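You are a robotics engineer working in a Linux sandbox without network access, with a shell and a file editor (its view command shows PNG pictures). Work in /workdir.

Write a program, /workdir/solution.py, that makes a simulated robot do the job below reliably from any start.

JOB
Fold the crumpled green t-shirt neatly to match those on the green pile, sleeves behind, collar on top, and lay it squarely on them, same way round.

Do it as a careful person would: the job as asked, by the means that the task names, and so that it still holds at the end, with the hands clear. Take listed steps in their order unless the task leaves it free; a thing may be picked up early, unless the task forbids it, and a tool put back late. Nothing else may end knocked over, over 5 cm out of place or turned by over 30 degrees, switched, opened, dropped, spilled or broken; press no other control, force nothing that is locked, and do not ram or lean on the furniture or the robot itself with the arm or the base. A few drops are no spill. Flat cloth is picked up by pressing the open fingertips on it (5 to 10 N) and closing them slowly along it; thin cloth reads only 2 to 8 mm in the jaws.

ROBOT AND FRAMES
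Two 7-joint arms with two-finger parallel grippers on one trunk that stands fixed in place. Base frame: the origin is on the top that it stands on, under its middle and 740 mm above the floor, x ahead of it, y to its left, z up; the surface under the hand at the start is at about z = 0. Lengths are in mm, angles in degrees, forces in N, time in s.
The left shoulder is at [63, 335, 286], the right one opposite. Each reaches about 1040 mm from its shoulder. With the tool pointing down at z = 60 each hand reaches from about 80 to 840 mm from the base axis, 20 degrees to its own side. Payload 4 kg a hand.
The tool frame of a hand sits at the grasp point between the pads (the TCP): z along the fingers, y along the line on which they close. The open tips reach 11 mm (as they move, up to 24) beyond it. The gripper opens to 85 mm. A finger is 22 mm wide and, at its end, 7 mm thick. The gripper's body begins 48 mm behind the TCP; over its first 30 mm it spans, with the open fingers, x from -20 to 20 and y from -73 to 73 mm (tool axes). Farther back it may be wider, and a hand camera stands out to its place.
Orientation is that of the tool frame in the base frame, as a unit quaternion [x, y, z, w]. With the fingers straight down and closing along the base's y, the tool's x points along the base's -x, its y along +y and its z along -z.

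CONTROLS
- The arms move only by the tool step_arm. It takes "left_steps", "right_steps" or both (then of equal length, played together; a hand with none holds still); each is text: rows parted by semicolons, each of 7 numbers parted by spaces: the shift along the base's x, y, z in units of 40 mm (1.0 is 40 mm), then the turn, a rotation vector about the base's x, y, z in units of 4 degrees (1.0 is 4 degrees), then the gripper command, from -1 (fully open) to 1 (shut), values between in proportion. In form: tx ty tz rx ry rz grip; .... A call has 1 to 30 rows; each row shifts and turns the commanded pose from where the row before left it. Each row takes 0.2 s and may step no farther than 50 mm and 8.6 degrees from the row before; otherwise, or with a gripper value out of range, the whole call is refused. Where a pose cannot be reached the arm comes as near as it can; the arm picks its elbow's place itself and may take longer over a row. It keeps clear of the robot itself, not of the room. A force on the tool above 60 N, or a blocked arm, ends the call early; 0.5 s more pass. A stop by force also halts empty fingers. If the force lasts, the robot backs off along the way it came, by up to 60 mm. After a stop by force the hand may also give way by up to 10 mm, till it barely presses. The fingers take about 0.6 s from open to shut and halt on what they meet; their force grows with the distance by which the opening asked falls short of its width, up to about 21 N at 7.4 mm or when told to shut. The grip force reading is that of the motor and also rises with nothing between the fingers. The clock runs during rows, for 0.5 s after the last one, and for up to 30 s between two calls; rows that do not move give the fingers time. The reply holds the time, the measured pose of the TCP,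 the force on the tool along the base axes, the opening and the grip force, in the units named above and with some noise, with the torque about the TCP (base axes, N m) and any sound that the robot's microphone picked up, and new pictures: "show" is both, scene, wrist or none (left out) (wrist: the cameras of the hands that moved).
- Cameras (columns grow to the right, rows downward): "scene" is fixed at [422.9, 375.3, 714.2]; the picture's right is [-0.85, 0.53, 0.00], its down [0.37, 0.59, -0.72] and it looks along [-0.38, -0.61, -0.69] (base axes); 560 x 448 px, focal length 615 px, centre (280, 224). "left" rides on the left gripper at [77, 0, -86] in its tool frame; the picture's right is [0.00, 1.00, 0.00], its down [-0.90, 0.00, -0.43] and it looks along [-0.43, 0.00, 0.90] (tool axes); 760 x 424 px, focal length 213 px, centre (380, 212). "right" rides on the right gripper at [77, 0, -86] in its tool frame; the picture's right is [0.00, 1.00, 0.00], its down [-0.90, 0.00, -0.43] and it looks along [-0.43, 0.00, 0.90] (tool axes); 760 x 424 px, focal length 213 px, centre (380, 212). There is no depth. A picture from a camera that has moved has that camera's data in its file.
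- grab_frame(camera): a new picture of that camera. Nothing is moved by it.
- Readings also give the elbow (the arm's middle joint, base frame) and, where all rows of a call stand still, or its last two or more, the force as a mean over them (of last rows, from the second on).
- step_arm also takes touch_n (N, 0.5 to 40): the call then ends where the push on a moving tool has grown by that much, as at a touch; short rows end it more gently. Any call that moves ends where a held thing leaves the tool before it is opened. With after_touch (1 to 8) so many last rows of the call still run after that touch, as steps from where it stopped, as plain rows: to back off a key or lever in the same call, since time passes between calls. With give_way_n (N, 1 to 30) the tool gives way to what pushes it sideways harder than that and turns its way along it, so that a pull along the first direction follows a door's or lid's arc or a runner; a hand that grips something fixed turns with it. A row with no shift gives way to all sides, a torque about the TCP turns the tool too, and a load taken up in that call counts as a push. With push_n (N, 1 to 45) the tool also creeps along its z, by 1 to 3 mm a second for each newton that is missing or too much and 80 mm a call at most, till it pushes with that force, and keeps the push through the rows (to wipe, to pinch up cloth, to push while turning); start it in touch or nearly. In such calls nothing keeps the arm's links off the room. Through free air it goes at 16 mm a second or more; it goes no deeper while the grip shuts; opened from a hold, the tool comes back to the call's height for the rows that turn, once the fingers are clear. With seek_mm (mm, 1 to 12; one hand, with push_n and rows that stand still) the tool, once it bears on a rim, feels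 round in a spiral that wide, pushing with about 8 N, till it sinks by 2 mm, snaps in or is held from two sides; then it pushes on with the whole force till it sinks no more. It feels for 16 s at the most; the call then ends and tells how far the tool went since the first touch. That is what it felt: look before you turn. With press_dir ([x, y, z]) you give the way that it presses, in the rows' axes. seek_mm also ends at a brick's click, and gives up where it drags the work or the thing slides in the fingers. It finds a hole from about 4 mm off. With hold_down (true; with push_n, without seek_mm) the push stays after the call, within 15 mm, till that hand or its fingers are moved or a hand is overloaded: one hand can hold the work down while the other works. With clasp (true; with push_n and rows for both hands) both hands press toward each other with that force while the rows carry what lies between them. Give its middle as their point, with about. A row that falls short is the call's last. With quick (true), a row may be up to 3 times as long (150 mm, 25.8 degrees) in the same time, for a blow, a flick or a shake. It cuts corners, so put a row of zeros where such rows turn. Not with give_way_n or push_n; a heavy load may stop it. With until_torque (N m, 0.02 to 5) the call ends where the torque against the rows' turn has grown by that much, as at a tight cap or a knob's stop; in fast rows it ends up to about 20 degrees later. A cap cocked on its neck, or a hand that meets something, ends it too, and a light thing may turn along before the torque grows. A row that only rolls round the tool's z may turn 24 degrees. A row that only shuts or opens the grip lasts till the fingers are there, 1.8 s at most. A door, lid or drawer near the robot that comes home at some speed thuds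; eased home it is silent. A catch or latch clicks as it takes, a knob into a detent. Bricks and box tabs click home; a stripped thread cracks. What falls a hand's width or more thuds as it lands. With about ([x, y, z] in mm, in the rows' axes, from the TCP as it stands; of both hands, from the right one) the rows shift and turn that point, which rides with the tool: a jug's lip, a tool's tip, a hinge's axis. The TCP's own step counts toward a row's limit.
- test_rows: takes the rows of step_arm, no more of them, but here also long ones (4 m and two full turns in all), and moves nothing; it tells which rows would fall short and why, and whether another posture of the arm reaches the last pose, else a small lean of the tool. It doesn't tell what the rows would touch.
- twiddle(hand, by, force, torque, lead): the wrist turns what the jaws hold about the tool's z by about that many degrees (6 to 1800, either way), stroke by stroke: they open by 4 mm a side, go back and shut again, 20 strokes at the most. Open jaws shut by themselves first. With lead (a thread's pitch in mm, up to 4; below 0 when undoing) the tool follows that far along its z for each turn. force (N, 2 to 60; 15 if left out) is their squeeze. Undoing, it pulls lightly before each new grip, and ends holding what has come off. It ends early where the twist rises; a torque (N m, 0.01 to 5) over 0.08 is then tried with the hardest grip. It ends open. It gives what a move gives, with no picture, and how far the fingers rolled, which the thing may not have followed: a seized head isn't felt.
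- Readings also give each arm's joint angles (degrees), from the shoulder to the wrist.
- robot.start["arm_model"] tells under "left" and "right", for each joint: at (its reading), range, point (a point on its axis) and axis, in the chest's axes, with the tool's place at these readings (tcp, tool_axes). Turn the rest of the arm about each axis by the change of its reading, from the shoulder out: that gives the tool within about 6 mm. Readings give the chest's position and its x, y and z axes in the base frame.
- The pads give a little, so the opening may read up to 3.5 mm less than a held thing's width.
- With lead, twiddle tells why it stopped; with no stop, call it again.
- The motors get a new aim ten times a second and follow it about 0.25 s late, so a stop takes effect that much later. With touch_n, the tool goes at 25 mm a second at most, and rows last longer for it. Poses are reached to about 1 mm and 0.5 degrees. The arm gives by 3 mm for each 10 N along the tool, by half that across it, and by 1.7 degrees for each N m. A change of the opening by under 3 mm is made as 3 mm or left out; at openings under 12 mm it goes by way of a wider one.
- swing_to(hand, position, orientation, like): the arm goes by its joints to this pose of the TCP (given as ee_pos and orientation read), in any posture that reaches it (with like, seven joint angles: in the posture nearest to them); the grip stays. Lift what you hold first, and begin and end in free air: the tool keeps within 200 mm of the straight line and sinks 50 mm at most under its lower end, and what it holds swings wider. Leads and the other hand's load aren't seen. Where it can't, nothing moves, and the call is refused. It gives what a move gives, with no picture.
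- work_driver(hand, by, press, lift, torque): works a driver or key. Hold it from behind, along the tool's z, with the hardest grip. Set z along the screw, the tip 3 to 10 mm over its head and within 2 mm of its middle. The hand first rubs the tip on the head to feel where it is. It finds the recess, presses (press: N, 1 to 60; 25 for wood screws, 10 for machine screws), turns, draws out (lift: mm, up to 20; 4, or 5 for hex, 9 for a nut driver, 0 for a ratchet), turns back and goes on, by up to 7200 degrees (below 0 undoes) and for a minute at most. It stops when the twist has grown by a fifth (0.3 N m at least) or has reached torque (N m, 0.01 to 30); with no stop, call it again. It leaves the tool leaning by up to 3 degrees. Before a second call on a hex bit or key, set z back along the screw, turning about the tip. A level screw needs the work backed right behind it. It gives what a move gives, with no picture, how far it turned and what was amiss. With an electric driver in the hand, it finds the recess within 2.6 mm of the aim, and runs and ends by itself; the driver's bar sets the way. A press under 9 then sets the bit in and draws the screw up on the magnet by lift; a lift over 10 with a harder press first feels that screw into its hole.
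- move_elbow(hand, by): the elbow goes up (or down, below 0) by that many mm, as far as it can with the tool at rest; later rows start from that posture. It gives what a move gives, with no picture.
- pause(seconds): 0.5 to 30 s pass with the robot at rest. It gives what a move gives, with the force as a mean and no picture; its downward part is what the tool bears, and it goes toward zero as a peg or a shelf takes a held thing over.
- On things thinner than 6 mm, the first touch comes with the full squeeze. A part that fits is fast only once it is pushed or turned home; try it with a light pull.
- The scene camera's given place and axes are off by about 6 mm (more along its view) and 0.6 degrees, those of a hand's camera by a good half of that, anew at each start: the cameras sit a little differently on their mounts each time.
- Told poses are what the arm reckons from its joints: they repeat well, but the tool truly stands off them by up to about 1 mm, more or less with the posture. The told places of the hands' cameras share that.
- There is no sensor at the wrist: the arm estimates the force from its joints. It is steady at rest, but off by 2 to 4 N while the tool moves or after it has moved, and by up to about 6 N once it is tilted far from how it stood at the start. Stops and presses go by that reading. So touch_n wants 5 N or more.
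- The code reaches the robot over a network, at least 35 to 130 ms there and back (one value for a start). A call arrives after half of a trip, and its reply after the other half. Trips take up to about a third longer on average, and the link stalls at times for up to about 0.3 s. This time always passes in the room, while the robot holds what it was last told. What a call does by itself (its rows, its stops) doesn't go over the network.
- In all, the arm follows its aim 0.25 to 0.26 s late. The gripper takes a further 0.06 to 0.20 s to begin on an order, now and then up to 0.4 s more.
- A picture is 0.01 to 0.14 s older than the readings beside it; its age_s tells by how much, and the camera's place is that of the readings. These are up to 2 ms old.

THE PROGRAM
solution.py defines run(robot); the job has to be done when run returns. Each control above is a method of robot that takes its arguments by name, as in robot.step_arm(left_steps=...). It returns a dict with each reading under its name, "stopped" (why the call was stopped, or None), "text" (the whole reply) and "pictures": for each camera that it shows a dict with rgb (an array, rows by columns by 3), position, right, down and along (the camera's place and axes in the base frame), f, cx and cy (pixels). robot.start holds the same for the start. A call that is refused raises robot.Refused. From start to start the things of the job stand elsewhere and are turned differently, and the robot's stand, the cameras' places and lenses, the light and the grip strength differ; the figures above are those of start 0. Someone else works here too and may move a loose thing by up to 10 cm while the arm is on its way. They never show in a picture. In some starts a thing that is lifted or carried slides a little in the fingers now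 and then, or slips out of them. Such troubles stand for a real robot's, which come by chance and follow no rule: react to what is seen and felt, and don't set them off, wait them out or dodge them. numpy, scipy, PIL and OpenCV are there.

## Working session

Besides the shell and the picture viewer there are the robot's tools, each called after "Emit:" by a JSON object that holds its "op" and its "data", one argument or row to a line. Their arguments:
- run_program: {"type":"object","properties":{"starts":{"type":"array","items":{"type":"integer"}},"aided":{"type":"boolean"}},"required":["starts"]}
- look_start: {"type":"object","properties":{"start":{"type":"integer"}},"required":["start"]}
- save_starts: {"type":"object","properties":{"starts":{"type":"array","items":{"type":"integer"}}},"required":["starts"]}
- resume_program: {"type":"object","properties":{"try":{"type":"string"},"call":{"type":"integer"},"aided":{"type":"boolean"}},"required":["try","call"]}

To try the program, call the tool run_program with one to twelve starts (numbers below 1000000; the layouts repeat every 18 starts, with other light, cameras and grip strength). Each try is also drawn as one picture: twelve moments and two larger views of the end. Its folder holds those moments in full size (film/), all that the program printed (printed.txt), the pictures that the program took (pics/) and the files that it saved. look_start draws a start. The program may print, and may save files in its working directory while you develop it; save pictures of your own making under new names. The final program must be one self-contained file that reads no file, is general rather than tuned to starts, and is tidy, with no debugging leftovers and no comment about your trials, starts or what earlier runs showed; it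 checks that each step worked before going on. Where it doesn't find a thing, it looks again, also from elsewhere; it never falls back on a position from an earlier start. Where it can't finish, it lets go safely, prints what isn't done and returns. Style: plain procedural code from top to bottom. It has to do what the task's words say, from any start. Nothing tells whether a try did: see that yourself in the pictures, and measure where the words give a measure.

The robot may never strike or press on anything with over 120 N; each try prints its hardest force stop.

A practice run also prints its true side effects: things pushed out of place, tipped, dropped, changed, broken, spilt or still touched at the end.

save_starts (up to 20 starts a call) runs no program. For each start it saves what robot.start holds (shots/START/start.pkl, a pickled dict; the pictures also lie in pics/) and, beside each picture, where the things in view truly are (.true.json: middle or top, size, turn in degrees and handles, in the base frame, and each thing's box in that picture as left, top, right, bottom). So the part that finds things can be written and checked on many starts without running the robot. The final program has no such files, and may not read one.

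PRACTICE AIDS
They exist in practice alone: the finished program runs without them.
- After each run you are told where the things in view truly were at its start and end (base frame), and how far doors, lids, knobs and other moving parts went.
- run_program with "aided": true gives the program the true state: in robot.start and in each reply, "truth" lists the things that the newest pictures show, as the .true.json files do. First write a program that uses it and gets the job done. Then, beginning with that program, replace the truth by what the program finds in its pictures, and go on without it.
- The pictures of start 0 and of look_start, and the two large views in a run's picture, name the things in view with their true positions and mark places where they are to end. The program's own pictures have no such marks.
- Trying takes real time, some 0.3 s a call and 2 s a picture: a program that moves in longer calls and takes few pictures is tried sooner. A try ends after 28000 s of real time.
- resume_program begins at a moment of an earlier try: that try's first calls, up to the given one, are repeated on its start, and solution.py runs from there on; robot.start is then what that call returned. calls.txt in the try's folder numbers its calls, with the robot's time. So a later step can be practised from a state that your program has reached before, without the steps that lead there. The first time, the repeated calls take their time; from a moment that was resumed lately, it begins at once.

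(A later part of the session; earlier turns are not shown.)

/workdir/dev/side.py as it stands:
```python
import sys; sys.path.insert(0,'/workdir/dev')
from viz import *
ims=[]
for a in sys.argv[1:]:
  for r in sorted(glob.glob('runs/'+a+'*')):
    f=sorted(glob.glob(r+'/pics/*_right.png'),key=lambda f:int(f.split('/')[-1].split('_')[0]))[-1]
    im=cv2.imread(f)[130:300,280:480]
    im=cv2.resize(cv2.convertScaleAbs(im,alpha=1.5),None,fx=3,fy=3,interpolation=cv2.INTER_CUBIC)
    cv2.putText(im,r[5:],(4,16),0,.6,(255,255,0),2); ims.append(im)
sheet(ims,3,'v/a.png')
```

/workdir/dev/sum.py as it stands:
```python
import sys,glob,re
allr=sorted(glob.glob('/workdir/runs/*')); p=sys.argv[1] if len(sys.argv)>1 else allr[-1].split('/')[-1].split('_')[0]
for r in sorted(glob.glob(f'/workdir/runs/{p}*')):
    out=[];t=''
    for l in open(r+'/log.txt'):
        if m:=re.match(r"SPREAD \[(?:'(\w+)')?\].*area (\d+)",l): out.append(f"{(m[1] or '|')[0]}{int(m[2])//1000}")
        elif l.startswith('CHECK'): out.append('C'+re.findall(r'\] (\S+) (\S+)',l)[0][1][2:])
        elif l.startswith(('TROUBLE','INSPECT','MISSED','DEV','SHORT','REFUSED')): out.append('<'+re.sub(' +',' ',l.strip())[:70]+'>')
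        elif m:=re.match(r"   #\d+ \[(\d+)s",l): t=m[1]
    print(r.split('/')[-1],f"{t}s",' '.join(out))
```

Emit:
{"op": "run_program", "data": {
  "starts": [256,259,260,268,274,277,278,286,253,266,262,265]
}}

```text
start 256: the program ran to its end; ended at 1038 s after 371 calls; force stops 0; side effects: none; picture: runs/088_start256/film.png
truly, at the start (base frame, mm): green t-shirt middle [207.0, -274.0, 22.0], its own corners (two of the hem, then the upper outer ends) [[143.0, -309.0, 17.0], [152.0, -278.0, 2.0], [205.0, -303.0, 1.0], [174.0, -163.0, 1.0]], the middle of its top edge [245.0, -265.0, 4.0], 23% lying open; folded green t-shirt middle [284.0, -632.0, 51.0], turned -90.0 degrees; folded purple t-shirt middle [554.0, -496.0, 30.0], turned -89.0 degrees; folded green t-shirt middle [279.0, -631.0, 30.0], turned -89.0 degrees; folded green t-shirt middle [285.0, -637.0, 10.0], turned -91.0 degrees; folded purple t-shirt middle [560.0, -502.0, 10.0], turned -91.0 degrees; peg basket middle [575.0, 60.0, 25.0], turned -90.0 degrees
truly, at the end (base frame, mm): green t-shirt middle [361.0, -298.0, 16.0], its own corners (two of the hem, then the upper outer ends) [[268.0, -274.0, 8.0], [380.0, -233.0, 1.0], [377.0, -129.0, 4.0], [409.0, -277.0, 11.0]], the middle of its top edge [357.0, -232.0, 2.0], 31% lying open; folded purple t-shirt middle [554.0, -496.0, 30.0], turned -89.0 degrees
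Starting over: the last fold did not come out right
Starting over: stopped in row 15 (right hand): the held thing left the tool; the commanded pose is now the measured one
Starting over: the folded shirt did not come out right
DEV: cut off

start 259: the program ran to its end; ended at 842 s after 308 calls; force stops 0; side effects: none; picture: runs/088_start259/film.png
truly, at the start (base frame, mm): green t-shirt middle [235.0, -288.0, 22.0], its own corners (two of the hem, then the upper outer ends) [[192.0, -347.0, 17.0], [186.0, -315.0, 2.0], [245.0, -315.0, 1.0], [157.0, -202.0, 1.0]], the middle of its top edge [264.0, -264.0, 4.0], 23% lying open; folded purple t-shirt middle [554.0, -496.0, 30.0], turned -89.0 degrees; folded purple t-shirt middle [560.0, -502.0, 10.0], turned -91.0 degrees; folded green t-shirt middle [284.0, -632.0, 51.0], turned -90.0 degrees; folded green t-shirt middle [279.0, -631.0, 30.0], turned -89.0 degrees; folded green t-shirt middle [285.0, -637.0, 10.0], turned -91.0 degrees; peg basket middle [575.0, 60.0, 25.0], turned -90.0 degrees
truly, at the end (base frame, mm): green t-shirt middle [281.0, -639.0, 75.0], its own corners (two of the hem, then the upper outer ends) [[354.0, -606.0, 72.0], [372.0, -672.0, 74.0], [296.0, -607.0, 71.0], [302.0, -674.0, 73.0]], the middle of its top edge [370.0, -641.0, 72.0], 26% lying open; folded green t-shirt middle [284.0, -634.0, 51.0], turned -90.0 degrees; folded green t-shirt middle [279.0, -632.0, 30.0], turned -89.0 degrees; folded purple t-shirt middle [554.0, -496.0, 30.0], turned -89.0 degrees; folded green t-shirt middle [285.0, -638.0, 10.0], turned -92.0 degrees; folded purple t-shirt middle [560.0, -502.0, 10.0], turned -91.0 degrees; guest tray middle [305.0,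 280.0, 13.0], turned -90.0 degrees; guest soap middle [315.0, 492.0, 26.0], turned -94.0 degrees; guest soap middle [225.0, 460.0, 26.0], turned -99.0 degrees; guest soap middle [225.0, 524.0, 26.0], turned -89.0 degrees; guest soap middle [315.0, 556.0, 26.0], turned -84.0 degrees; guest soap middle [225.0, 588.0, 26.0], turned -79.0 degrees
Starting over: the shirt could not be spread
The shirt is folded and lies on the pile.

start 260: the program ran to its end; ended at 888 s after 300 calls; force stops 0; side effects: none; picture: runs/088_start260/film.png
truly, at the start (base frame, mm): green t-shirt middle [268.0, -318.0, 22.0], its own corners (two of the hem, then the upper outer ends) [[200.0, -342.0, 17.0], [213.0, -313.0, 2.0], [262.0, -346.0, 1.0], [253.0, -203.0, 1.0]], the middle of its top edge [306.0, -315.0, 4.0], 23% lying open; folded purple t-shirt middle [554.0, -496.0, 30.0], turned -89.0 degrees; folded green t-shirt middle [284.0, -632.0, 51.0], turned -90.0 degrees; folded purple t-shirt middle [560.0, -502.0, 10.0], turned -91.0 degrees; folded green t-shirt middle [279.0, -631.0, 30.0], turned -89.0 degrees; folded green t-shirt middle [285.0, -637.0, 10.0], turned -91.0 degrees; peg basket middle [575.0, 60.0, 25.0], turned -90.0 degrees
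truly, at the end (base frame, mm): green t-shirt middle [284.0, -639.0, 76.0], its own corners (two of the hem, then the upper outer ends) [[371.0, -607.0, 71.0], [352.0, -671.0, 74.0], [313.0, -598.0, 78.0], [313.0, -675.0, 77.0]], the middle of its top edge [361.0, -640.0, 67.0], 24% lying open; folded green t-shirt middle [284.0, -632.0, 51.0], turned -90.0 degrees; folded purple t-shirt middle [554.0, -496.0, 30.0], turned -89.0 degrees; folded green t-shirt middle [279.0, -631.0, 30.0], turned -89.0 degrees; folded green t-shirt middle [285.0, -637.0, 10.0], turned -91.0 degrees; folded purple t-shirt middle [560.0, -502.0, 10.0], turned -91.0 degrees; guest tray middle [305.0, 280.0, 13.0], turned -90.0 degrees; guest soap middle [315.0, 492.0, 26.0], turned -94.0 degrees; guest soap middle [225.0, 460.0, 26.0], turned -99.0 degrees; guest soap middle [225.0, 524.0, 26.0], turned -89.0 degrees; guest soap middle [315.0, 556.0, 26.0], turned -84.0 degrees; guest soap middle [225.0, 588.0, 26.0], turned -79.0 degrees
Starting over: the shirt does not lie smoothly on the pile
The shirt is folded and lies on the pile.

start 268: the program ran to its end; ended at 511 s after 180 calls; force stops 0; side effects: none; picture: runs/088_start268/film.png
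truly, at the start (base frame, mm): green t-shirt middle [330.0, -210.0, 22.0], its own corners (two of the hem, then the upper outer ends) [[267.0, -248.0, 17.0], [275.0, -216.0, 2.0], [329.0, -239.0, 1.0], [291.0, -100.0, 1.0]], the middle of its top edge [366.0, -200.0, 4.0], 23% lying open; folded green t-shirt middle [334.0, -582.0, 51.0], turned -90.0 degrees; folded green t-shirt middle [329.0, -581.0, 30.0], turned -89.0 degrees; folded green t-shirt middle [335.0, -587.0, 10.0], turned -91.0 degrees; folded purple t-shirt middle [604.0, -446.0, 30.0], turned -89.0 degrees; folded purple t-shirt middle [610.0, -452.0, 10.0], turned -91.0 degrees; peg basket middle [625.0, 110.0, 25.0], turned -90.0 degrees
truly, at the end (base frame, mm): green t-shirt middle [327.0, -584.0, 73.0], its own corners (two of the hem, then the upper outer ends) [[409.0, -550.0, 71.0], [402.0, -618.0, 71.0], [364.0, -541.0, 71.0], [354.0, -621.0, 73.0]], the middle of its top edge [423.0, -587.0, 63.0], 26% lying open; folded green t-shirt middle [334.0, -582.0, 51.0], turned -90.0 degrees; folded purple t-shirt middle [604.0, -446.0, 30.0], turned -89.0 degrees; folded green t-shirt middle [329.0, -581.0, 30.0], turned -89.0 degrees; folded green t-shirt middle [335.0, -587.0, 10.0], turned -91.0 degrees; folded purple t-shirt middle [610.0, -452.0, 10.0], turned -91.0 degrees; guest tray middle [355.0, 330.0, 13.0], turned -90.0 degrees; guest soap middle [365.0, 542.0, 26.0], turned -94.0 degrees; guest soap middle [275.0, 510.0, 26.0], turned -99.0 degrees; guest soap middle [365.0, 606.0, 26.0], turned -84.0 degrees; guest soap middle [275.0, 574.0, 26.0], turned -89.0 degrees; peg basket middle [625.0, 112.0, 25.0], turned -90.0 degrees
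The shirt is folded and lies on the pile.

start 274: the program ran to its end; ended at 423 s after 142 calls; force stops 0; side effects: none; picture: runs/088_start274/film.png
truly, at the start (base frame, mm): green t-shirt middle [207.0, -274.0, 22.0], its own corners (two of the hem, then the upper outer ends) [[143.0, -309.0, 17.0], [152.0, -278.0, 2.0], [205.0, -303.0, 1.0], [174.0, -163.0, 1.0]], the middle of its top edge [245.0, -265.0, 4.0], 23% lying open; peg basket middle [575.0, 60.0, 25.0], turned -90.0 degrees; folded green t-shirt middle [284.0, -632.0, 51.0], turned -90.0 degrees; folded green t-shirt middle [279.0, -631.0, 30.0], turned -89.0 degrees; folded green t-shirt middle [285.0, -637.0, 10.0], turned -91.0 degrees; folded purple t-shirt middle [554.0, -496.0, 30.0], turned -89.0 degrees; folded purple t-shirt middle [560.0, -502.0, 10.0], turned -91.0 degrees
truly, at the end (base frame, mm): green t-shirt middle [272.0, -635.0, 75.0], its own corners (two of the hem, then the upper outer ends) [[357.0, -584.0, 73.0], [353.0, -669.0, 73.0], [302.0, -621.0, 75.0], [310.0, -621.0, 66.0]], the middle of its top edge [361.0, -629.0, 67.0], 25% lying open; folded green t-shirt middle [284.0, -632.0, 51.0], turned -90.0 degrees; folded purple t-shirt middle [554.0, -496.0, 30.0], turned -89.0 degrees; folded green t-shirt middle [279.0, -631.0, 30.0], turned -89.0 degrees; folded green t-shirt middle [285.0, -637.0, 10.0], turned -91.0 degrees; folded purple t-shirt middle [560.0, -502.0, 10.0], turned -91.0 degrees; guest tray middle [305.0, 280.0, 13.0], turned -90.0 degrees; guest soap middle [315.0, 492.0, 26.0], turned -94.0 degrees; guest soap middle [225.0, 460.0, 26.0], turned -99.0 degrees; guest soap middle [225.0, 524.0, 26.0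], turned -89.0 degrees; guest soap middle [315.0, 556.0, 26.0], turned -84.0 degrees; guest soap middle [225.0, 588.0, 26.0], turned -79.0 degrees
The shirt is folded and lies on the pile.

start 277: the program ran to its end; ended at 582 s after 208 calls; force stops 0; side effects: none; picture: runs/088_start277/film.png
truly, at the start (base frame, mm): green t-shirt middle [235.0, -288.0, 22.0], its own corners (two of the hem, then the upper outer ends) [[192.0, -347.0, 17.0], [186.0, -315.0, 2.0], [245.0, -315.0, 1.0], [157.0, -202.0, 1.0]], the middle of its top edge [264.0, -264.0, 4.0], 23% lying open; folded green t-shirt middle [284.0, -632.0, 51.0], turned -90.0 degrees; folded purple t-shirt middle [554.0, -496.0, 30.0], turned -89.0 degrees; folded green t-shirt middle [279.0, -631.0, 30.0], turned -89.0 degrees; folded green t-shirt middle [285.0, -637.0, 10.0], turned -91.0 degrees; folded purple t-shirt middle [560.0, -502.0, 10.0], turned -91.0 degrees; peg basket middle [575.0, 60.0, 25.0], turned -90.0 degrees
truly, at the end (base frame, mm): green t-shirt middle [295.0, -630.0, 74.0], its own corners (two of the hem, then the upper outer ends) [[375.0, -613.0, 74.0], [383.0, -675.0, 74.0], [317.0, -590.0, 74.0], [311.0, -664.0, 73.0]], the middle of its top edge [386.0, -627.0, 77.0], 27% lying open; folded green t-shirt middle [284.0, -632.0, 51.0], turned -90.0 degrees; folded purple t-shirt middle [554.0, -496.0, 30.0], turned -89.0 degrees; folded green t-shirt middle [279.0, -631.0, 30.0], turned -89.0 degrees; folded green t-shirt middle [285.0, -637.0, 10.0], turned -91.0 degrees; folded purple t-shirt middle [560.0, -502.0, 10.0], turned -91.0 degrees; guest tray middle [305.0, 280.0, 13.0], turned -90.0 degrees; guest soap middle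 [315.0, 492.0, 26.0], turned -94.0 degrees; guest soap middle [225.0, 460.0, 26.0], turned -99.0 degrees; guest soap middle [225.0, 524.0, 26.0], turned -89.0 degrees; guest soap middle [315.0, 556.0, 26.0], turned -84.0 degrees; guest soap middle [225.0, 588.0, 26.0], turned -79.0 degrees
The shirt is folded and lies on the pile.

start 278: the program ran to its end; ended at 353 s after 123 calls; force stops 0; side effects: none; picture: runs/088_start278/film.png
truly, at the start (base frame, mm): green t-shirt middle [268.0, -318.0, 22.0], its own corners (two of the hem, then the upper outer ends) [[200.0, -342.0, 17.0], [213.0, -313.0, 2.0], [262.0, -346.0, 1.0], [253.0, -203.0, 1.0]], the middle of its top edge [306.0, -315.0, 4.0], 23% lying open; folded purple t-shirt middle [554.0, -496.0, 30.0], turned -89.0 degrees; folded purple t-shirt middle [560.0, -502.0, 10.0], turned -91.0 degrees; folded green t-shirt middle [284.0, -632.0, 51.0], turned -90.0 degrees; folded green t-shirt middle [279.0, -631.0, 30.0], turned -89.0 degrees; peg basket middle [575.0, 60.0, 25.0], turned -90.0 degrees; folded green t-shirt middle [285.0, -637.0, 10.0], turned -91.0 degrees
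truly, at the end (base frame, mm): green t-shirt middle [296.0, -633.0, 74.0], its own corners (two of the hem, then the upper outer ends) [[384.0, -606.0, 78.0], [381.0, -674.0, 70.0], [323.0, -645.0, 67.0], [328.0, -656.0, 72.0]], the middle of its top edge [375.0, -638.0, 71.0], 25% lying open; folded green t-shirt middle [284.0, -632.0, 51.0], turned -90.0 degrees; folded purple t-shirt middle [554.0, -496.0, 30.0], turned -89.0 degrees; folded green t-shirt middle [279.0, -631.0, 30.0], turned -89.0 degrees; folded purple t-shirt middle [560.0, -502.0, 10.0], turned -91.0 degrees; folded green t-shirt middle [285.0, -637.0, 10.0], turned -91.0 degrees; guest tray middle [305.0, 280.0, 13.0], turned -90.0 degrees; guest soap middle [315.0, 492.0, 26.0], turned -94.0 degrees; guest soap middle [225.0, 460.0, 26.0], turned -99.0 degrees; guest soap middle [315.0, 556.0, 26.0], turned -84.0 degrees; guest soap middle [225.0, 524.0, 26.0], turned -89.0 degrees; guest soap middle [225.0, 588.0, 26.0], turned -79.0 degrees
The shirt is folded and lies on the pile.

start 286: the program ran to its end; ended at 409 s after 143 calls; force stops 0; side effects: none; picture: runs/088_start286/film.png
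truly, at the start (base frame, mm): green t-shirt middle [330.0, -210.0, 22.0], its own corners (two of the hem, then the upper outer ends) [[267.0, -248.0, 17.0], [275.0, -216.0, 2.0], [329.0, -239.0, 1.0], [291.0, -100.0, 1.0]], the middle of its top edge [366.0, -200.0, 4.0], 23% lying open; folded green t-shirt middle [334.0, -582.0, 51.0], turned -90.0 degrees; folded green t-shirt middle [329.0, -581.0, 30.0], turned -89.0 degrees; folded green t-shirt middle [335.0, -587.0, 10.0], turned -91.0 degrees; folded purple t-shirt middle [604.0, -446.0, 30.0], turned -89.0 degrees; folded purple t-shirt middle [610.0, -452.0, 10.0], turned -91.0 degrees; peg basket middle [625.0, 110.0, 25.0], turned -90.0 degrees
truly, at the end (base frame, mm): green t-shirt middle [336.0, -583.0, 76.0], its own corners (two of the hem, then the upper outer ends) [[424.0, -546.0, 76.0], [413.0, -640.0, 69.0], [384.0, -611.0, 72.0], [366.0, -614.0, 82.0]], the middle of its top edge [422.0, -582.0, 69.0], 25% lying open; folded green t-shirt middle [334.0, -582.0, 51.0], turned -90.0 degrees; folded purple t-shirt middle [604.0, -446.0, 30.0], turned -89.0 degrees; folded green t-shirt middle [329.0, -581.0, 30.0], turned -89.0 degrees; folded green t-shirt middle [335.0, -587.0, 10.0], turned -91.0 degrees; folded purple t-shirt middle [610.0, -452.0, 10.0], turned -91.0 degrees; guest tray middle [355.0, 330.0, 13.0], turned -90.0 degrees; guest soap middle [365.0, 542.0, 26.0], turned -94.0 degrees; guest soap middle [275.0, 510.0, 26.0], turned -99.0 degrees; guest soap middle [365.0, 606.0, 26.0], turned -84.0 degrees; guest soap middle [275.0, 574.0, 26.0], turned -89.0 degrees; peg basket middle [625.0, 110.0, 25.0], turned -90.0 degrees
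The shirt is folded and lies on the pile.

start 253: the program ran to its end; ended at 367 s after 122 calls; force stops 0; side effects: none; picture: runs/088_start253/film.png
truly, at the start (base frame, mm): green t-shirt middle [280.0, -36.0, 22.0], its own corners (two of the hem, then the upper outer ends) [[221.0, -77.0, 17.0], [226.0, -46.0, 2.0], [281.0, -64.0, 1.0], [234.0, 71.0, 1.0]], the middle of its top edge [316.0, -22.0, 4.0], 23% lying open; folded green t-shirt middle [284.0, -432.0, 51.0], turned -90.0 degrees; folded green t-shirt middle [279.0, -431.0, 30.0], turned -89.0 degrees; folded purple t-shirt middle [554.0, -296.0, 30.0], turned -89.0 degrees; folded green t-shirt middle [285.0, -437.0, 10.0], turned -91.0 degrees; folded purple t-shirt middle [560.0, -302.0, 10.0], turned -91.0 degrees; peg basket middle [575.0, 260.0, 25.0], turned -90.0 degrees
truly, at the end (base frame, mm): green t-shirt middle [280.0, -431.0, 72.0], its own corners (two of the hem, then the upper outer ends) [[374.0, -407.0, 72.0], [381.0, -483.0, 73.0], [300.0, -399.0, 70.0], [287.0, -470.0, 73.0]], the middle of its top edge [365.0, -434.0, 67.0], 28% lying open; folded green t-shirt middle [284.0, -432.0, 51.0], turned -90.0 degrees; folded green t-shirt middle [279.0, -431.0, 30.0], turned -89.0 degrees; folded purple t-shirt middle [554.0, -296.0, 30.0], turned -89.0 degrees; folded green t-shirt middle [285.0, -437.0, 10.0], turned -91.0 degrees; folded purple t-shirt middle [560.0, -302.0, 10.0], turned -91.0 degrees; guest tray middle [305.0, 480.0, 13.0], turned -90.0 degrees; peg basket middle [575.0, 260.0, 25.0], turned -90.0 degrees
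The shirt is folded and lies on the pile.

start 266: the program ran to its end; ended at 709 s after 255 calls; force stops 0; side effects: none; picture: runs/088_start266/film.png
truly, at the start (base frame, mm): green t-shirt middle [300.0, -38.0, 22.0], its own corners (two of the hem, then the upper outer ends) [[262.0, -100.0, 17.0], [254.0, -68.0, 2.0], [313.0, -64.0, 1.0], [216.0, 42.0, 1.0]], the middle of its top edge [328.0, -12.0, 4.0], 23% lying open; folded purple t-shirt middle [604.0, -246.0, 30.0], turned -89.0 degrees; folded green t-shirt middle [334.0, -382.0, 51.0], turned -90.0 degrees; folded purple t-shirt middle [610.0, -252.0, 10.0], turned -91.0 degrees; folded green t-shirt middle [329.0, -381.0, 30.0], turned -89.0 degrees; folded green t-shirt middle [335.0, -387.0, 10.0], turned -91.0 degrees; peg basket middle [625.0, 310.0, 25.0], turned -90.0 degrees
truly, at the end (base frame, mm): green t-shirt middle [328.0, -382.0, 75.0], its own corners (two of the hem, then the upper outer ends) [[408.0, -349.0, 73.0], [398.0, -408.0, 70.0], [381.0, -376.0, 66.0], [360.0, -416.0, 74.0]], the middle of its top edge [422.0, -376.0, 63.0], 27% lying open; folded green t-shirt middle [334.0, -382.0, 51.0], turned -90.0 degrees; folded purple t-shirt middle [604.0, -246.0, 30.0], turned -89.0 degrees; folded green t-shirt middle [329.0, -381.0, 30.0], turned -89.0 degrees; folded green t-shirt middle [335.0, -387.0, 10.0], turned -91.0 degrees; folded purple t-shirt middle [610.0, -252.0, 10.0], turned -91.0 degrees; peg basket middle [625.0, 310.0, 25.0], turned -90.0 degrees; guest tray middle [355.0, 530.0, 13.0], turned -90.0 degrees
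Starting over: the shirt could not be spread
The shirt is folded and lies on the pile.

start 262: the program ran to its end; ended at 353 s after 130 calls; force stops 0; side effects: none; picture: runs/088_start262/film.png
truly, at the start (base frame, mm): green t-shirt middle [223.0, 54.0, 22.0], its own corners (two of the hem, then the upper outer ends) [[167.0, 8.0, 17.0], [170.0, 40.0, 2.0], [226.0, 26.0, 1.0], [168.0, 157.0, 1.0]], the middle of its top edge [257.0, 71.0, 4.0], 23% lying open; folded purple t-shirt middle [554.0, -196.0, 30.0], turned -89.0 degrees; folded purple t-shirt middle [560.0, -202.0, 10.0], turned -91.0 degrees; peg basket middle [575.0, 360.0, 25.0], turned -90.0 degrees; folded green t-shirt middle [284.0, -332.0, 51.0], turned -90.0 degrees; folded green t-shirt middle [279.0, -331.0, 30.0], turned -89.0 degrees; folded green t-shirt middle [285.0, -337.0, 10.0], turned -91.0 degrees
truly, at the end (base frame, mm): green t-shirt middle [281.0, -332.0, 72.0], its own corners (two of the hem, then the upper outer ends) [[361.0, -303.0, 70.0], [369.0, -369.0, 71.0], [315.0, -306.0, 78.0], [309.0, -365.0, 73.0]], the middle of its top edge [374.0, -335.0, 68.0], 27% lying open; folded green t-shirt middle [284.0, -332.0, 51.0], turned -90.0 degrees; folded purple t-shirt middle [554.0, -196.0, 30.0], turned -89.0 degrees; folded green t-shirt middle [279.0, -331.0, 30.0], turned -89.0 degrees; folded purple t-shirt middle [560.0, -202.0, 10.0], turned -91.0 degrees; folded green t-shirt middle [285.0, -337.0, 10.0], turned -91.0 degrees; peg basket middle [575.0, 360.0, 25.0], turned -90.0 degrees; guest tray middle [305.0, 580.0, 13.0], turned -90.0 degrees
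The shirt is folded and lies on the pile.

start 265: the program ran to its end; ended at 583 s after 204 calls; force stops 0; side effects: none; picture: runs/088_start265/film.png
truly, at the start (base frame, mm): green t-shirt middle [334.0, -98.0, 22.0], its own corners (two of the hem, then the upper outer ends) [[280.0, -146.0, 17.0], [281.0, -114.0, 2.0], [339.0, -126.0, 1.0], [276.0, 3.0, 1.0]], the middle of its top edge [368.0, -80.0, 4.0], 23% lying open; folded green t-shirt middle [334.0, -432.0, 51.0], turned -90.0 degrees; folded green t-shirt middle [329.0, -431.0, 30.0], turned -89.0 degrees; folded purple t-shirt middle [604.0, -296.0, 30.0], turned -89.0 degrees; folded green t-shirt middle [335.0, -437.0, 10.0], turned -91.0 degrees; folded purple t-shirt middle [610.0, -302.0, 10.0], turned -91.0 degrees; peg basket middle [625.0, 260.0, 25.0], turned -90.0 degrees; guest tray middle [355.0, 480.0, 13.0], turned -90.0 degrees
truly, at the end (base frame, mm): green t-shirt middle [330.0, -430.0, 73.0], its own corners (two of the hem, then the upper outer ends) [[414.0, -402.0, 70.0], [410.0, -458.0, 70.0], [356.0, -406.0, 68.0], [361.0, -468.0, 75.0]], the middle of its top edge [426.0, -426.0, 67.0], 28% lying open; folded green t-shirt middle [334.0, -432.0, 51.0], turned -90.0 degrees; folded purple t-shirt middle [604.0, -296.0, 30.0], turned -89.0 degrees; folded green t-shirt middle [329.0, -431.0, 30.0], turned -89.0 degrees; folded green t-shirt middle [335.0, -437.0, 10.0], turned -91.0 degrees; folded purple t-shirt middle [610.0, -302.0, 10.0], turned -91.0 degrees; guest tray middle [355.0, 480.0, 13.0], turned -90.0 degrees; peg basket middle [625.0, 260.0, 25.0], turned -90.0 degrees
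The shirt is folded and lies on the pile.
```

```bash
cd /workdir; cp -r sol dev/sol_088; python3 dev/sum.py 088; python3 dev/ends.py 088; cp v/a.png v/b.png; python3 dev/side.py 088
```

```text
088_start253 1453s |25 d43 d53 o83 h114 s109 h118 C946 C951 C939 C941 <INSPECT 81 56 494 497 overhang 5 shift [ 3.4 -9.4] creased 0.0>
088_start256 3696s |26 d41 d43 o65 o74 o84 h111 d49 o70 o79 h110 s100 h113 C908 C891 C886 <TROUBLE the last fold did not come out right> |30 d29 d51 o40 <SHORT {'right': array([ 348., -400., 12.])} ['stopped in row 15 (right> <TROUBLE stopped in row 15 (right hand): the held thing left the tool; > |20 d48 d55 o88 d43 o71 o79 h107 s104 h114 C902 C892 <MISSED NIP ['right'] [1.2]> C896 C889 <TROUBLE the folded shirt did not come out right> |31
088_start259 2978s |26 d40 d51 o83 h112 s105 h117 s102 h118 s105 h118 o64 o42 d50 d40 o69 o71 <TROUBLE the shirt could not be spread> |70 o65 o78 h109 s91 h113 C936 C964 C96 C964 C962 <INSPECT 88 58 555 595 overhang 6 shift [-6.7 2. ] creased 0.0>
088_start260 3159s |27 d39 d47 o87 s86 h118 C95 C956 C938 C949 C956 <INSPECT 93 58 393 529 overhang 3 shift [-5.6 -3.5] creased 0.0> <TROUBLE the shirt does not lie smoothly on the pile> |37 d54 d46 o77 d46 o83 h93 s105 h115 s105 h116 C92 C917 C931 C937 C951 <INSPECT 91 59 509 523 overhang 5 shift [-9.3 1.5] creased 0.0>
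088_start262 1645s |26 d46 d47 o84 h113 s103 h116 C955 C957 C965 C956 C943 <INSPECT 82 57 524 520 overhang 8 shift [-3.6 0.9] creased 0.0>
088_start265 2399s |26 d38 d50 o70 o81 h106 d55 o84 h113 s105 h109 s100 h108 s100 h120 C954 C954 C952 C949 <INSPECT 83 56 546 499 overhang 10 shift [-5.7 -7.4] creased 0.0>
088_start266 2754s |26 d35 d44 o69 o84 h114 d53 o79 s81 h109 s105 h112 s103 h113 o66 o77 h107 <TROUBLE the shirt could not be spread> |107 s95 h112 C923 C962 C941 C939 <INSPECT 88 55 566 575 overhang 4 shift [-7. -4.7] creased 0.0>
088_start268 2141s |26 d33 d50 o59 o83 h101 s100 h110 s103 h116 s108 h117 C945 C916 C935 C925 C91 <INSPECT 87 57 531 583 overhang 6 shift [-5.7 -4. ] creased 0.0>
088_start274 1980s |26 d39 d54 o68 o79 h109 s95 h113 C95 C946 C954 C932 C939 <INSPECT 93 53 533 562 overhang 7 shift [ 9.3 -6.7] creased 0.001>
088_start277 2341s |26 d47 d44 o97 d48 o84 s80 h118 s104 h119 s106 h117 o113 h119 C943 C924 <MISSED NIP ['left'] [1.9]> C963 C96 C955 <INSPECT 89 58 542 558 overhang 15 shift [-14. -10.5] creased 0.0>
088_start278 1618s |27 d41 d50 o63 o82 h113 C923 C923 C926 C933 C938 <INSPECT 89 59 467 557 overhang 11 shift [-20.1 -4.8] creased 0.0>
088_start286 1733s |26 d36 d43 o73 o83 h109 s103 h111 C902 C946 C921 C922 C936 <INSPECT 89 56 516 540 overhang 3 shift [-8. -4.7] creased 0.0>
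```

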